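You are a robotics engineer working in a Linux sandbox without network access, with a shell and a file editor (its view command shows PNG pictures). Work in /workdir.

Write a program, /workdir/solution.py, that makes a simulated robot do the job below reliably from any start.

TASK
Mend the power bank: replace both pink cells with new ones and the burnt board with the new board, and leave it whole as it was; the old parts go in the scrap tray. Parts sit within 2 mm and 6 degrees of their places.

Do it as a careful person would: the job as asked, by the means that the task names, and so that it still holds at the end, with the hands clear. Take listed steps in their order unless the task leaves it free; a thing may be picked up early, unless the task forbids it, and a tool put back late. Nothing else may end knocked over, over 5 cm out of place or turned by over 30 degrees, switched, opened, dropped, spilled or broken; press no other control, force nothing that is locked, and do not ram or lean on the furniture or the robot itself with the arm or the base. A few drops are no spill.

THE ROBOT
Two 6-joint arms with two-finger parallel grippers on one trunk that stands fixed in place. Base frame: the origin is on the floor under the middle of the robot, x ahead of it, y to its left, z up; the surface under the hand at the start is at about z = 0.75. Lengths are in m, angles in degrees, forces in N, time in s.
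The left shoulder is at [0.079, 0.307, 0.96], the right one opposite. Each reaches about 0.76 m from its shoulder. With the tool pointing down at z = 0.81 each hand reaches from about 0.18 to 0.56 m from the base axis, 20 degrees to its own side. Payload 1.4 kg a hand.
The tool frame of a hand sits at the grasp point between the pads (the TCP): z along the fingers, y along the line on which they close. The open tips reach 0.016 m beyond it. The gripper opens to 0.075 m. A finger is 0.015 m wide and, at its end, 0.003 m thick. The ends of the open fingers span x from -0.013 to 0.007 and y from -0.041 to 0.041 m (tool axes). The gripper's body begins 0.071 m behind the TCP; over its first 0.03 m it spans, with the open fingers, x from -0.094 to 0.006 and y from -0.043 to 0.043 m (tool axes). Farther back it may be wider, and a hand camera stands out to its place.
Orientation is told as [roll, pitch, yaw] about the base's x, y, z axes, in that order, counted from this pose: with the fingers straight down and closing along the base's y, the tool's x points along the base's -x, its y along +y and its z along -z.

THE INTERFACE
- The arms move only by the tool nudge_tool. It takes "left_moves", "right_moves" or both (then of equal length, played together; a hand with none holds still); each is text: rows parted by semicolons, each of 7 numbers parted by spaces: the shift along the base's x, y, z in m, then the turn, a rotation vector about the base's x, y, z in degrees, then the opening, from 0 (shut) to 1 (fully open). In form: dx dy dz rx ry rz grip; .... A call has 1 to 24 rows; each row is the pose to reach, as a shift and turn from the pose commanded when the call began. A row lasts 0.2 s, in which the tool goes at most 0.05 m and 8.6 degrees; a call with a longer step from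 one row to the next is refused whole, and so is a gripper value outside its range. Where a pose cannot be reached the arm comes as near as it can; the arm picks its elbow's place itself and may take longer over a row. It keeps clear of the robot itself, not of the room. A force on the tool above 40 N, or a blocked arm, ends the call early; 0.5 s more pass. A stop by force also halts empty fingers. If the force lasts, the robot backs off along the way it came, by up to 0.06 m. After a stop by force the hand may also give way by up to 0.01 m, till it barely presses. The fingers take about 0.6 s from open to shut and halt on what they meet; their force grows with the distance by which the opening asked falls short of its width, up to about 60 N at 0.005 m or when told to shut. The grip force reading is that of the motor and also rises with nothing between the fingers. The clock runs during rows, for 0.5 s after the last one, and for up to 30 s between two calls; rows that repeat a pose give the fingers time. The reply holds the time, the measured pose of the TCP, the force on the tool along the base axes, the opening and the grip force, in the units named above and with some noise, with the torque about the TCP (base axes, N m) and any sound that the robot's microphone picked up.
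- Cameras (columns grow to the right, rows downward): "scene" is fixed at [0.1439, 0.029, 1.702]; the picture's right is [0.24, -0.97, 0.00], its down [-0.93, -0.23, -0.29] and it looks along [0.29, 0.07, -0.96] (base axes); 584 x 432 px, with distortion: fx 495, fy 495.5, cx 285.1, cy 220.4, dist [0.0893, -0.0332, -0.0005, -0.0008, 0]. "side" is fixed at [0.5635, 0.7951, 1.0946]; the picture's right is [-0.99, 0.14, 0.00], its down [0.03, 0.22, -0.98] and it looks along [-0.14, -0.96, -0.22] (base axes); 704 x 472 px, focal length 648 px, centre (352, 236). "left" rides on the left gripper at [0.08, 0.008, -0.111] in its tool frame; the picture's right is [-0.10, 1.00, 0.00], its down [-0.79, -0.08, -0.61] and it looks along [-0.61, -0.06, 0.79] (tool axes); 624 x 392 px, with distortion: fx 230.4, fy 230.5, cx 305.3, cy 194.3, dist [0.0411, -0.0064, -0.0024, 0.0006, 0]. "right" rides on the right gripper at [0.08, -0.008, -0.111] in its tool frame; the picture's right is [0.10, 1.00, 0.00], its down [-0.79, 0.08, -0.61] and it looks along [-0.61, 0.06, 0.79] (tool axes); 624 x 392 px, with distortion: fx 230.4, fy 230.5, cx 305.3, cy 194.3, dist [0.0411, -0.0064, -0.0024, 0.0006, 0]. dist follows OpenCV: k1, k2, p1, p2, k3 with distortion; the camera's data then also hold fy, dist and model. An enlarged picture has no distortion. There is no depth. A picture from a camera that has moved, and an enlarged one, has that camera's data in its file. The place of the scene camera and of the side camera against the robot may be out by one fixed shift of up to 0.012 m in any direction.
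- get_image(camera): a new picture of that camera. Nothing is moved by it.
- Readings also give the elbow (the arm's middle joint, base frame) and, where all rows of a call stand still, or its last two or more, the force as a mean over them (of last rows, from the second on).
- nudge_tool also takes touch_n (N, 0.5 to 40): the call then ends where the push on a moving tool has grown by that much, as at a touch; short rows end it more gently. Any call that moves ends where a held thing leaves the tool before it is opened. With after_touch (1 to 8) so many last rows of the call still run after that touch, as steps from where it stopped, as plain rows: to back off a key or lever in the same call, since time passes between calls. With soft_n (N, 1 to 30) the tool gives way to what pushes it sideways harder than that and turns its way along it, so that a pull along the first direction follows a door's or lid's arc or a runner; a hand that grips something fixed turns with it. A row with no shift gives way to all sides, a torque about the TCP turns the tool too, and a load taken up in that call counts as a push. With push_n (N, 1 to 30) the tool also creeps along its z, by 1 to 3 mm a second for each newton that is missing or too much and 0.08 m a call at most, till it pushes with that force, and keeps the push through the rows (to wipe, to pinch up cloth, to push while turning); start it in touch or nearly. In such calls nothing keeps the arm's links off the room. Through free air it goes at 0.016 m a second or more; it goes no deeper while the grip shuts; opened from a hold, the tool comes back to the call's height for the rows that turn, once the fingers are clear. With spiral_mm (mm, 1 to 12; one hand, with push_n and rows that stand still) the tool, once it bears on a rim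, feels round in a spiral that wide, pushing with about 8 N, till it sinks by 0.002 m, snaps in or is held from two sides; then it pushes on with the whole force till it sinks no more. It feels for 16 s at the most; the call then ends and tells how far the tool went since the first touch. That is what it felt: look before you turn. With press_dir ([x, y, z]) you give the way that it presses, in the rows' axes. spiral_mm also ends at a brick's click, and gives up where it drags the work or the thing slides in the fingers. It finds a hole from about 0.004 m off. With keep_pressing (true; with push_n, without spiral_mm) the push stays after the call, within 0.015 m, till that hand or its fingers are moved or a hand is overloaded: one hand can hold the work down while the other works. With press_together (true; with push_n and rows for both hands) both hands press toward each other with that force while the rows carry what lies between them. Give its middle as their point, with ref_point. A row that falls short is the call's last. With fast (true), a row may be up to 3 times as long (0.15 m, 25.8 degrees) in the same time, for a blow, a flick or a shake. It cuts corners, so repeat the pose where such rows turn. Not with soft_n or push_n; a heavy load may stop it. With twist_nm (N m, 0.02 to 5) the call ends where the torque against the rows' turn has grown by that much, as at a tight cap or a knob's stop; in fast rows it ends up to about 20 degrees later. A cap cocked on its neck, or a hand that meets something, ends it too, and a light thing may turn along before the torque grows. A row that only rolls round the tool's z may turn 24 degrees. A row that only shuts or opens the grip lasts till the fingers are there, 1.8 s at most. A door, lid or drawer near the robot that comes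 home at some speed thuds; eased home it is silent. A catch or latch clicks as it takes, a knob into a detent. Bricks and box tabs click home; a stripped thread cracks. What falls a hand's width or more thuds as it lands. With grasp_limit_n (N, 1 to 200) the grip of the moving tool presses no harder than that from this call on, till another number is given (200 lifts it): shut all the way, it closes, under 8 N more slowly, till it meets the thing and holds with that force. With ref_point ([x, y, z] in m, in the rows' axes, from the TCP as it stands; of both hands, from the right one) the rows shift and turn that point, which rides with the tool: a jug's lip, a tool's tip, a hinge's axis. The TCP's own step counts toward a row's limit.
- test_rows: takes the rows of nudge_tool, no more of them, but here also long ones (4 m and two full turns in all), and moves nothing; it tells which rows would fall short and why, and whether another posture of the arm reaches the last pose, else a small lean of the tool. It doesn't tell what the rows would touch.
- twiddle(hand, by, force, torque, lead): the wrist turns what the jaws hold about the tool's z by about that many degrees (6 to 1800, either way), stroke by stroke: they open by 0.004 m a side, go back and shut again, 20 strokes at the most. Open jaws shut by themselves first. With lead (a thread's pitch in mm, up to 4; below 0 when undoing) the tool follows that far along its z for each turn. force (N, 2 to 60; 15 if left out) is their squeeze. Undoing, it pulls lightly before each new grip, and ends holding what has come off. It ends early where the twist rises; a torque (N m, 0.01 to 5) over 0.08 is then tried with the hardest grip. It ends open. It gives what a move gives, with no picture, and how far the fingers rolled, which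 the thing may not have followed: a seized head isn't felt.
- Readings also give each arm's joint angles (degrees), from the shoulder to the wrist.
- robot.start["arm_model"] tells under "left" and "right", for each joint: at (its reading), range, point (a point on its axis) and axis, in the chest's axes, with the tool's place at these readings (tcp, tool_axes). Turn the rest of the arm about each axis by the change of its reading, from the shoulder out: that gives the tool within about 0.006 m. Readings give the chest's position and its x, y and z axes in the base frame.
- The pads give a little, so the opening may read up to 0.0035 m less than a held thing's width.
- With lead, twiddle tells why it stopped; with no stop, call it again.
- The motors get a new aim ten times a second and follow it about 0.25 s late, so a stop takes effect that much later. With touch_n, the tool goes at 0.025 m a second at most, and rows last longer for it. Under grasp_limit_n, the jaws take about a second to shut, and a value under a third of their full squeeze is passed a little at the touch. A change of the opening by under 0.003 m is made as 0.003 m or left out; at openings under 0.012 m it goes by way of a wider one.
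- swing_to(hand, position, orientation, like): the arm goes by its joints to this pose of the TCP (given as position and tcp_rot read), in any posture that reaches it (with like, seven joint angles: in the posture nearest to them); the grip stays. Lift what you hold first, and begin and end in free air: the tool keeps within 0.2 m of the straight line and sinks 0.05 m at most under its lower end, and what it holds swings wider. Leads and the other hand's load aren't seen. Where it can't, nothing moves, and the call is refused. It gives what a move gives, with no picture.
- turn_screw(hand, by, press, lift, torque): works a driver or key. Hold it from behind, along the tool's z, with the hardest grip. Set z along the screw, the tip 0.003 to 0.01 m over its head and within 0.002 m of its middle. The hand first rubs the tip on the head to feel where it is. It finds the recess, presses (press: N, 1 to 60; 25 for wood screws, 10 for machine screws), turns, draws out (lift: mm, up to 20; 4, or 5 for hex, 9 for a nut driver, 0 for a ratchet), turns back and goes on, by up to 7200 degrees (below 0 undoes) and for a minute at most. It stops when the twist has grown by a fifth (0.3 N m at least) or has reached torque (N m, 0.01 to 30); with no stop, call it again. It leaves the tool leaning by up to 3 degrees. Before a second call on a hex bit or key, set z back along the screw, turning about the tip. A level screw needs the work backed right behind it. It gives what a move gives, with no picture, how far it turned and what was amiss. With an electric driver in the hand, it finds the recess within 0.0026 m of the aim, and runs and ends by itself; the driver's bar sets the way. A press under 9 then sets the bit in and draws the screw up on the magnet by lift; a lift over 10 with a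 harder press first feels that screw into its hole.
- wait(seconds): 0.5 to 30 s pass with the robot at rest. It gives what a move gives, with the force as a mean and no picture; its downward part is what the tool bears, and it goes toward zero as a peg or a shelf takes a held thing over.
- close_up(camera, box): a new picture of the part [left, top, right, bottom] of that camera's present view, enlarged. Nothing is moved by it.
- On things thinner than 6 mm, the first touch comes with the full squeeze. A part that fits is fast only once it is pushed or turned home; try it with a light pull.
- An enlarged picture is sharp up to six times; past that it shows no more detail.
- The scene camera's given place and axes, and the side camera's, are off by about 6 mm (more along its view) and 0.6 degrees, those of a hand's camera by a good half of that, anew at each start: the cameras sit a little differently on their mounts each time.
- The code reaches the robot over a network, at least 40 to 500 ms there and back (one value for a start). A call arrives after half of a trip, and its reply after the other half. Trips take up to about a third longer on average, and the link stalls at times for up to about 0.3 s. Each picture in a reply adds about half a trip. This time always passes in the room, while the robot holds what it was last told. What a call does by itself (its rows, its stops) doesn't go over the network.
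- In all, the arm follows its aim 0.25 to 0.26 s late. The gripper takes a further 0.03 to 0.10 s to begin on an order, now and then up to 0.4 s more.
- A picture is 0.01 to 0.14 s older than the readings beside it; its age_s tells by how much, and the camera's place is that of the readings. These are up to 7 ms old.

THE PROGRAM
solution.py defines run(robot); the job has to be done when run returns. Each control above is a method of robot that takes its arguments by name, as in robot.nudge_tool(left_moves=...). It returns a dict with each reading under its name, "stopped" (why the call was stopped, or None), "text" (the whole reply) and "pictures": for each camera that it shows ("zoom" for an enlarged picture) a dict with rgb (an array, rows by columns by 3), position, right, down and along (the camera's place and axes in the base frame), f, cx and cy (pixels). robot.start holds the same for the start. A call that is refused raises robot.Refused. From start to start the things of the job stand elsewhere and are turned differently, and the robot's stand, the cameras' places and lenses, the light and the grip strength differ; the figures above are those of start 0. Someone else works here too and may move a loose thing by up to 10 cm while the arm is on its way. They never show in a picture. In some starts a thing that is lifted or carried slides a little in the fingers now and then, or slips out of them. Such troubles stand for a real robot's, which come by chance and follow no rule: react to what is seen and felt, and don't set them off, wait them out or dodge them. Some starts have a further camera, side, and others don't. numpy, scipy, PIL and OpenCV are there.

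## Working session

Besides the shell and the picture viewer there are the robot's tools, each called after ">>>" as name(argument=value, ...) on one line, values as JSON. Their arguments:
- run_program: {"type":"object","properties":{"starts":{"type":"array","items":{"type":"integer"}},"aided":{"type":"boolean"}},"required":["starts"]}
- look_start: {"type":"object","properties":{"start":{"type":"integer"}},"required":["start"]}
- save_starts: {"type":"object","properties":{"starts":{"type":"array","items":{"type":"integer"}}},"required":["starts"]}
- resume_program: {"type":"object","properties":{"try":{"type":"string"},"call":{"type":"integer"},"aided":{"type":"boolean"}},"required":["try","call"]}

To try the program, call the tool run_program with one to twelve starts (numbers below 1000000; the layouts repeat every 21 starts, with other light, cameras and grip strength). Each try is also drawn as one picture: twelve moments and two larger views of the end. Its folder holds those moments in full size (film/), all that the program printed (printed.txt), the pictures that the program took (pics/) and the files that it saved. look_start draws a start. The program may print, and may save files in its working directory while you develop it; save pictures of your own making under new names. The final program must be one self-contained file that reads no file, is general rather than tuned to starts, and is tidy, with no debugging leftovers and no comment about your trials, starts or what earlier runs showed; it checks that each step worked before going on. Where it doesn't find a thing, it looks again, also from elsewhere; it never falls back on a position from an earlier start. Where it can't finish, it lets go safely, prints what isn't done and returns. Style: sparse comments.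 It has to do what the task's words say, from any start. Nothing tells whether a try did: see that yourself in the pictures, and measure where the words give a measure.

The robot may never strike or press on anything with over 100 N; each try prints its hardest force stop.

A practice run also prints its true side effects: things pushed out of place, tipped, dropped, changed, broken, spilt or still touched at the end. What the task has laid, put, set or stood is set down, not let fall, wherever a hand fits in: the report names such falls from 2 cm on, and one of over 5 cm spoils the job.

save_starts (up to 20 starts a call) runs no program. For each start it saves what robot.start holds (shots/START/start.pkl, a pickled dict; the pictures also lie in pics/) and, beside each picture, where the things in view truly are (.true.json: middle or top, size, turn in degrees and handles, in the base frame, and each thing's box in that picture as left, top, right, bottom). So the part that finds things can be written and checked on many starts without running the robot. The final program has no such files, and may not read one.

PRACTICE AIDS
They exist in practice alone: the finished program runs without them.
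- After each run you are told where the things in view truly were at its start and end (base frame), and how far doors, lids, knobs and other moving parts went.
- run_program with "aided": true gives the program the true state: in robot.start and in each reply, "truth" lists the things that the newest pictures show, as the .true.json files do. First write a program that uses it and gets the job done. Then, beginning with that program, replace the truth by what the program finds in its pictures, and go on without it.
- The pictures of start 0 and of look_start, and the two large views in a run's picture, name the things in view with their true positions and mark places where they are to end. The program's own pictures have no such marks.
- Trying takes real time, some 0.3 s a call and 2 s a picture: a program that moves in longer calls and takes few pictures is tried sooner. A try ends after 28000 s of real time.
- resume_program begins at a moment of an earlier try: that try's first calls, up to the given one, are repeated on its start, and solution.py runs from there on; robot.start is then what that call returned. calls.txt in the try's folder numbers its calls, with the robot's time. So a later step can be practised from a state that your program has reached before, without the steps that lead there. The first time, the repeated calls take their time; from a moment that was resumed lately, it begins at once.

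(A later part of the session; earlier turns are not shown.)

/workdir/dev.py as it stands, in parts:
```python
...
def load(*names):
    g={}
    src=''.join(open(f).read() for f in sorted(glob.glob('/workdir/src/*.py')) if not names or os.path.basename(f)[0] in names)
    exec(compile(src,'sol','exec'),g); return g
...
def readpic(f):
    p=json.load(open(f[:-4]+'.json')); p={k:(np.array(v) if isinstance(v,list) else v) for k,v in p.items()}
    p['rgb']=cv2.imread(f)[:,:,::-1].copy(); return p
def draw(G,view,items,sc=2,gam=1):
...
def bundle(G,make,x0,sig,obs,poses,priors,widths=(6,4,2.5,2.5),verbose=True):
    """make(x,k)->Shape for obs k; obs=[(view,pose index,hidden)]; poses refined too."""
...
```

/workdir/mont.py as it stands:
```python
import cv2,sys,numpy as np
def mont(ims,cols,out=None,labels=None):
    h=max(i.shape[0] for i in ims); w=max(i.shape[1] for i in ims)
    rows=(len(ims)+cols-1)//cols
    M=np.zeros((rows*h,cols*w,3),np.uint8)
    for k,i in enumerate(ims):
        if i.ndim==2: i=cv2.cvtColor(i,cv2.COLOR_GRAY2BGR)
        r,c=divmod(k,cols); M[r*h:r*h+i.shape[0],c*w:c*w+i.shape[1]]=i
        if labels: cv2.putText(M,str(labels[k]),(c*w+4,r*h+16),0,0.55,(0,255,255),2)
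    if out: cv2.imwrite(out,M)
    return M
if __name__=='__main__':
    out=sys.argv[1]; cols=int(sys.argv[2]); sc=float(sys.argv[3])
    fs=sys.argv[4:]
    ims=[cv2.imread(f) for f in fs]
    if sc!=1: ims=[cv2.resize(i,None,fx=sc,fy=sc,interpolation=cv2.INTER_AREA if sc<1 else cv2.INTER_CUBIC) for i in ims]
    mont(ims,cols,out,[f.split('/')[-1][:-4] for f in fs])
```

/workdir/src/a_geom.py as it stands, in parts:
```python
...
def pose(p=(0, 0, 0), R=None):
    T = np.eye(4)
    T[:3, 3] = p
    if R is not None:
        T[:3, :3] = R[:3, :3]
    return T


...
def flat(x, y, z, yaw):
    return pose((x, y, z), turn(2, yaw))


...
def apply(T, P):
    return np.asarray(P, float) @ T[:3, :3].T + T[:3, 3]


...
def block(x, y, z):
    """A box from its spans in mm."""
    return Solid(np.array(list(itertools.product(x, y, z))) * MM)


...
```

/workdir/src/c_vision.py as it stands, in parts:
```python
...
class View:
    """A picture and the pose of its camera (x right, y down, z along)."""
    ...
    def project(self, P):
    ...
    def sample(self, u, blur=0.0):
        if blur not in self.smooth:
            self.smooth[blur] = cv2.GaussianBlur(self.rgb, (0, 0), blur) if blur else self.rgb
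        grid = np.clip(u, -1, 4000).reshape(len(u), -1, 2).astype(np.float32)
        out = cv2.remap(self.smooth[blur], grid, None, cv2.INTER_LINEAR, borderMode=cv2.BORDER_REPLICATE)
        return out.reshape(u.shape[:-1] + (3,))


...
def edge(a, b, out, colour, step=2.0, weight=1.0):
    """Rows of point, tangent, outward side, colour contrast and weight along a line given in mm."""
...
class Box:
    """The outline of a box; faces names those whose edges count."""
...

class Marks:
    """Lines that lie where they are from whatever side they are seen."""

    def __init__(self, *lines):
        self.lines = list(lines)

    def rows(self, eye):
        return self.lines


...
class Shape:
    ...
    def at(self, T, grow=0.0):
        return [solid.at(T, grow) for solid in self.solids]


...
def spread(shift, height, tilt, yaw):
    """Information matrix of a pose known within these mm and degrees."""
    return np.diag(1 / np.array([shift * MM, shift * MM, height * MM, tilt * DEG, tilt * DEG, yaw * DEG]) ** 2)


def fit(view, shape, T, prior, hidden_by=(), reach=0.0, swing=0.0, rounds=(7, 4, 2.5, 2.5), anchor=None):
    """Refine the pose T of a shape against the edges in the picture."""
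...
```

View /workdir/v/a.png

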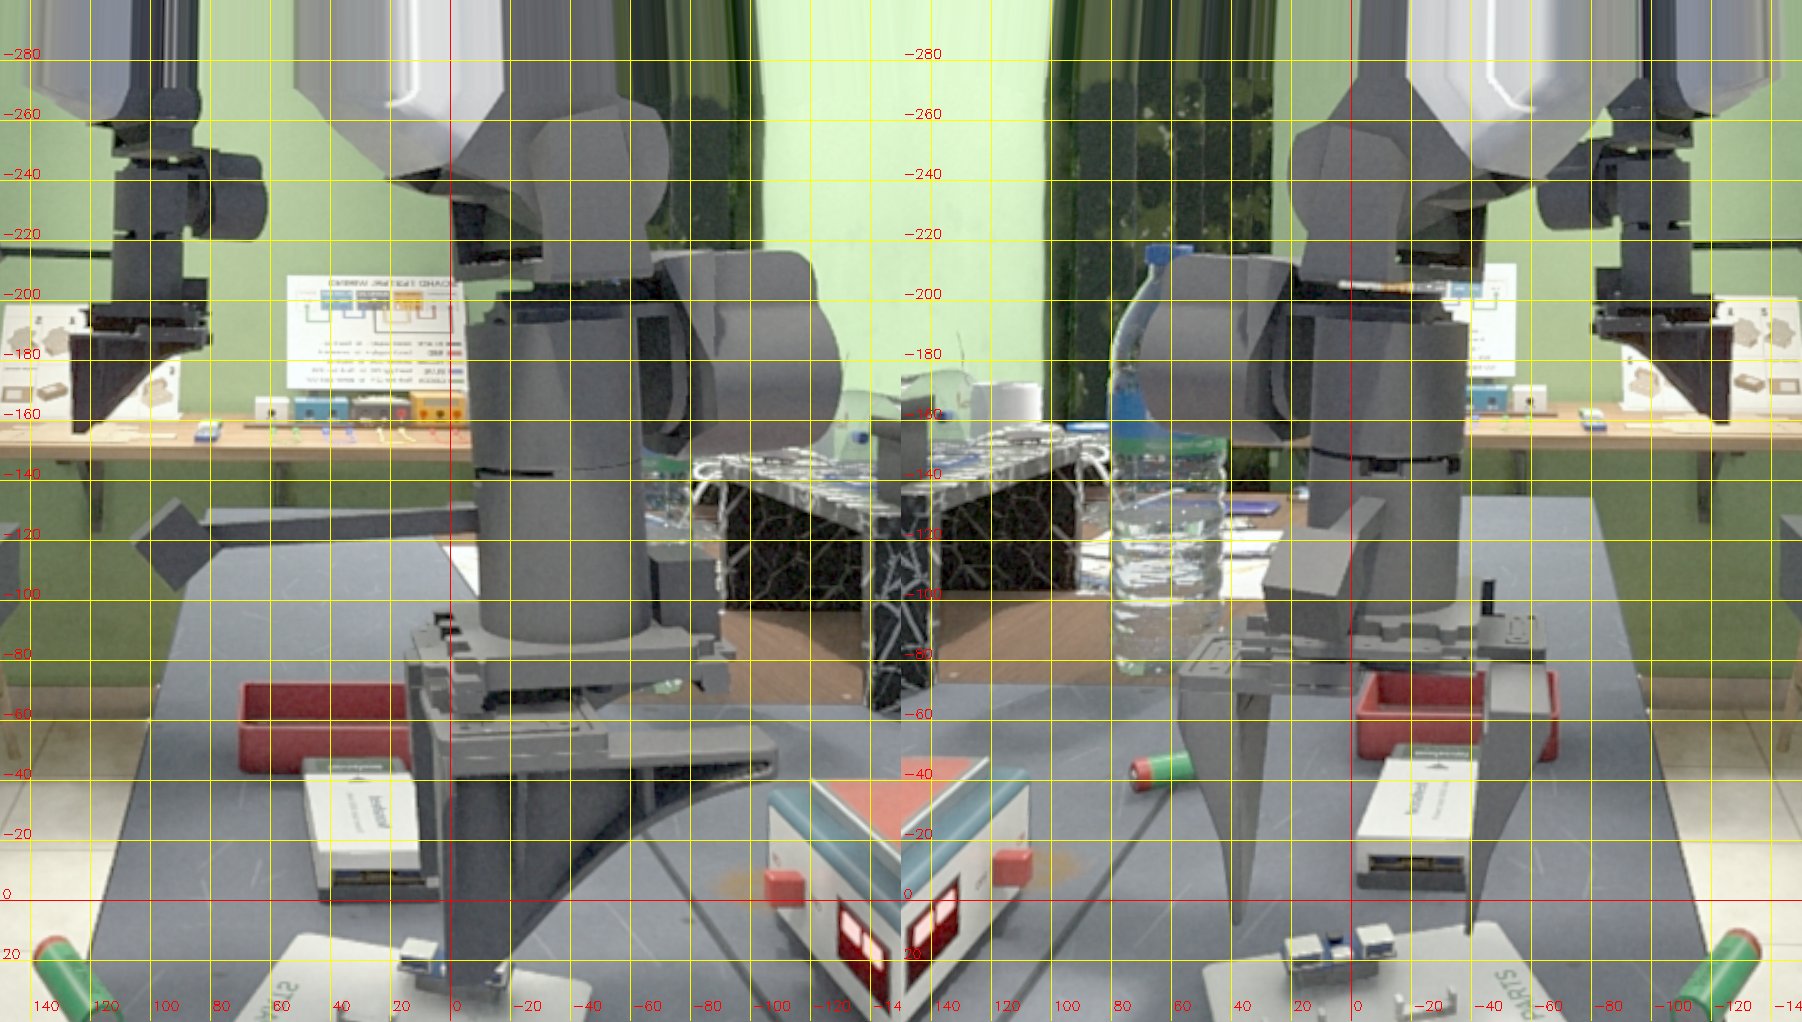

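View /workdir/v/b.png

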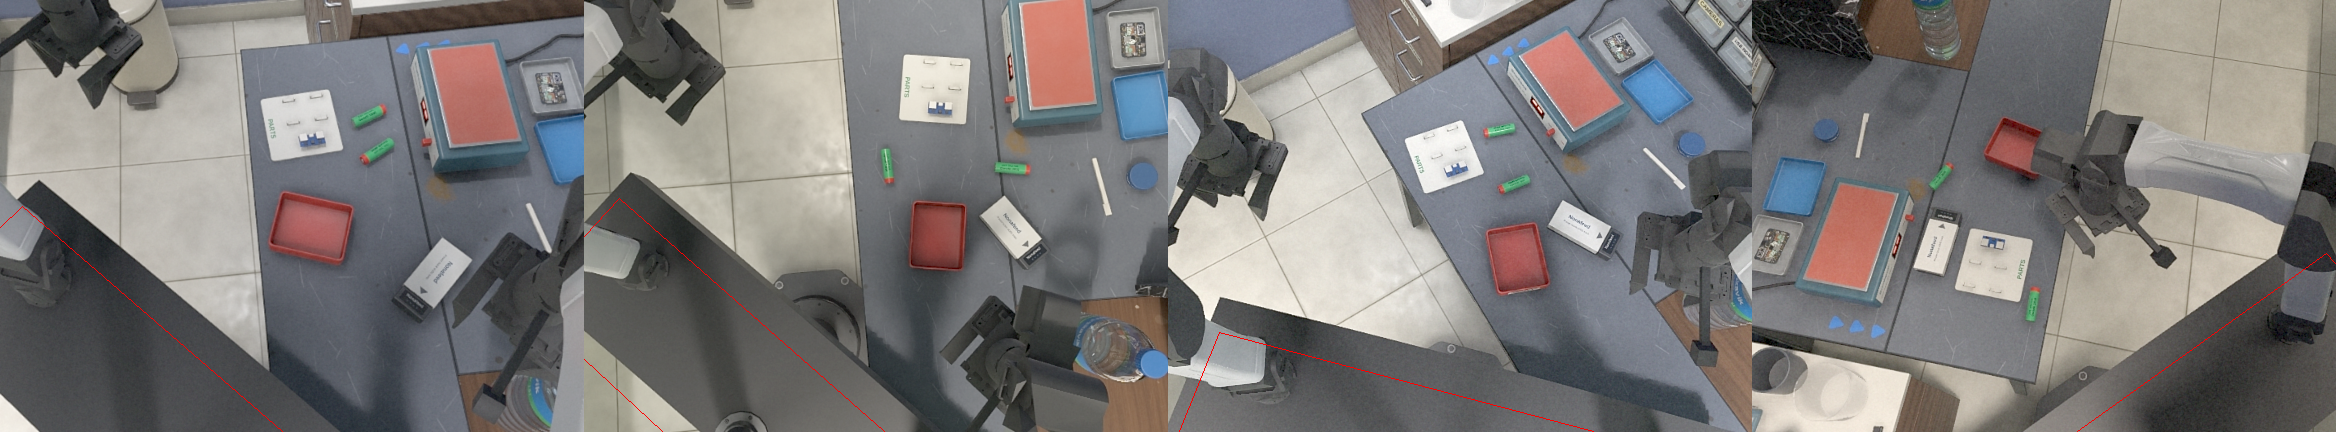

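```bash
cd /workdir
python3 - <<'EOF'
s=open('/workdir/src/c_vision.py').read()
new='''class Drum:
    """The outline of a cylinder along x; bands are (from, to, colour) in mm, rings (x, side, colour)."""

    def __init__(self, radius, bands, rings, centre=(0, 0)):
        self.radius, self.bands, self.rings, self.centre = radius, bands, rings, np.array([0.0, *centre])
        self.ends = {-1: bands[0][0], 1: bands[-1][1]}

    def rows(self, eye):
        e, r = eye / MM - self.centre, self.radius
        towards, half = math.atan2(e[2], e[1]), math.acos(min(1.0, r / math.hypot(e[1], e[2])))
        lines = []
        for a in (towards - half, towards + half):
            out = np.array([0, math.cos(a), math.sin(a)])
            for start, end, colour in self.bands:
                lines.append(edge(self.centre + r * out + (start, 0, 0), self.centre + r * out + (end, 0, 0),
                                  out, colour))
        for x, side, colour in self.rings:
            facing = x == self.ends[side] and side * (e[0] - x) > 0
            a = towards + (math.pi + np.linspace(-1, 1, 16) * (math.pi - half) * 0.9 if facing
                           else np.linspace(-1, 1, 14) * half * 0.85)
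            out = np.c_[0 * a, np.cos(a), np.sin(a)]
            lines.append(np.c_[(self.centre + r * out + (x, 0, 0)) * MM, np.cross((1, 0, 0), out),
                               out * facing + (side, 0, 0), np.tile(np.r_[colour, 1.5], (len(a), 1))])
        return lines


class Marks:'''
s=s.replace('class Marks:',new)
open('/workdir/src/c_vision.py','w').write(s)
EOF
cat >> dev.py <<'EOF'
def ortho(G,v,T,z,xs,ys,sc=8,gam=.5,grid=5,plane='xy'):
    a,b=np.meshgrid(np.arange(xs[0],xs[1],1/sc),np.arange(ys[1],ys[0],-1/sc))
    P=np.stack({'xy':[a,b,0*a+z],'yz':[0*a+z,a,b],'xz':[a,0*a+z,b]}[plane],-1)*1e-3
    im=v.sample(v.project(G['apply'](T,P)))[:,:,::-1]; im=np.ascontiguousarray((255*(im/255)**gam).astype(np.uint8))
    for x in range(int(np.ceil(xs[0]/grid))*grid,int(xs[1]),grid):
        for y in range(int(np.ceil(ys[0]/grid))*grid,int(ys[1]),grid):
            cv2.circle(im,(int((x-xs[0])*sc),int((ys[1]-y)*sc)),1,(255,255,0),-1)
            if y==int(np.ceil(ys[0]/grid))*grid and x%10==0: cv2.putText(im,str(x),(int((x-xs[0])*sc)-8,im.shape[0]-3),0,.45,(0,255,255))
            if x==int(np.ceil(xs[0]/grid))*grid and y%10==0: cv2.putText(im,str(y),(1,int((ys[1]-y)*sc)+4),0,.45,(0,255,255))
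    return im
EOF
cat > t7.py <<'EOF'
from dev import *
G=load('a','c'); globals().update(G)
PINK=(.8,-.3,0);RED=(1,-.5,-.5);YEL=(.3,.7,-1)
def make(x,k=0):
    parts=[Drum(x[0],[(x[1],x[2],PINK),(x[2],x[3],RED)],[(x[1],-1,PINK),(x[2],1,(0,.3,.7))],(s*16,13)) for s in(1,-1)]
    parts.append(Box((-x[4],x[4]),(-x[5],x[5]),(x[6]-2,x[6]),YEL,upright=False))
    return Shape(parts,[block((-7,7),(-25,25),(22,24))]+[rod((-32,32),8.9).at(pose((0,s*.016,.013))) for s in(1,-1)])
x0=np.array([9,-32.5,25,32,7,25.5,24.2])
files=[f'runs/008_start9/pics/{n}_zoom.png' for n in('055','059','063','067','071','072')]
T0=flat(.392,-.099,.75,-94); obs=[];poses=[]
for f in files:
    v=View(readpic(f)); r=fit(v,make(x0),T0,spread(20,20,3,5),reach=.025,swing=5,rounds=(20,14,10,7,4,2.5,2.5)); print(r.share,gap(r.T,T0)*[1e3,1e3,1e3,57,57,57])
    obs.append((v,len(poses),())); poses.append(r.T)
x,sd,poses=bundle(G,make,x0,[1,.01,2,2,1,1,1],obs,poses,[spread(20,20,3,5)]*6,verbose=False); print(x,sd)
pickle.dump((files,poses),open('v/poses.pkl','wb'))
mont([draw(G,v,[(make(x),T,())],1,.6) for (v,_,_),T in zip(obs,poses)],3,'v/a.png')
EOF
python3 t7.py
```

```text
0.9136363636363637 [-0.5   6.81 -0.19  0.09  0.03 -1.36]
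0.6955645161290323 [ 5.83  4.52 -6.4   3.28 -3.9  -1.87]
0.634 [ 6.24  5.35 -1.79  4.27 -2.1  -1.26]
0.8166666666666667 [-4.44 11.08 -5.14 -0.03  1.27 -1.09]
0.7587548638132295 [-11.11  -8.96  16.58   6.61   2.27  -0.77]
0.6613861386138614 [ 0.93  6.27  7.07  1.2  -0.34  0.66]
[  9.01 -32.49  23.94  32.     6.91  25.3   24.02] [0.01 0.01 0.07 2.   0.02 0.05 0.05]
```

View /workdir/v/a.png

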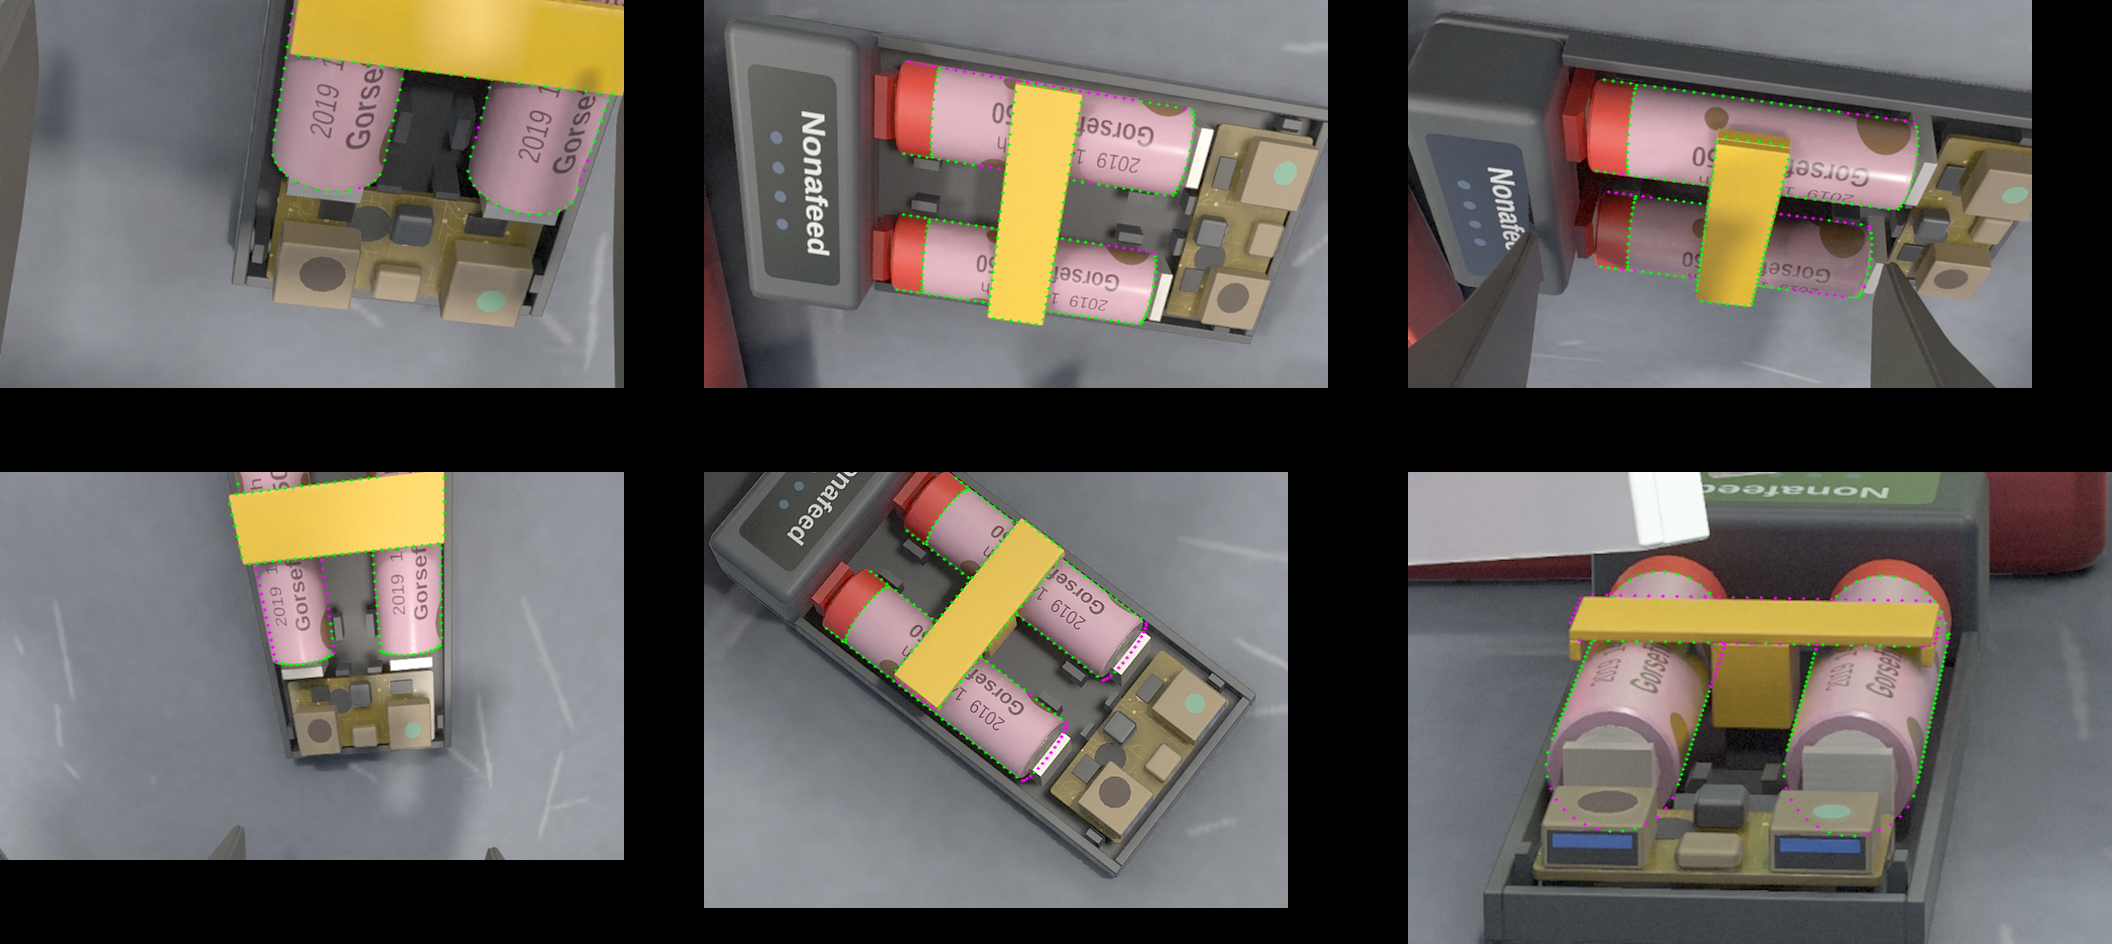

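```bash
cd /workdir && cat > t8.py <<'EOF'
from dev import *
G=load('a','c'); globals().update(G)
files,poses=pickle.load(open('v/poses.pkl','rb')); V=[View(readpic(f)) for f in files]
r=fit
ims=[ortho(G,V[1],poses[1],17,(-70,70),(-33,33)),ortho(G,V[4],poses[4],17,(-70,70),(-33,33)),ortho(G,V[3],poses[3],17,(-70,70),(-33,33)),ortho(G,V[1],poses[1],27,(-70,70),(-33,33))]
for v,T in zip(V,poses): print(apply(inv(T),v.eye)*1000)
mont(ims,2,'v/a.png')
mont([ortho(G,V[5],poses[5],x,(-33,33),(-3,30),sc=10,plane='yz') for x in(-63,-35,-5)],3,'v/b.png')
EOF
python3 t8.py
```

```text
[ 88.01  32.07 168.36]
[  6.29 -37.49 184.74]
[   8.82 -116.01  125.16]
[ 11.31 -16.45 171.95]
[-193.14  111.82  859.37]
[-749.66  -78.8   275.39]
```

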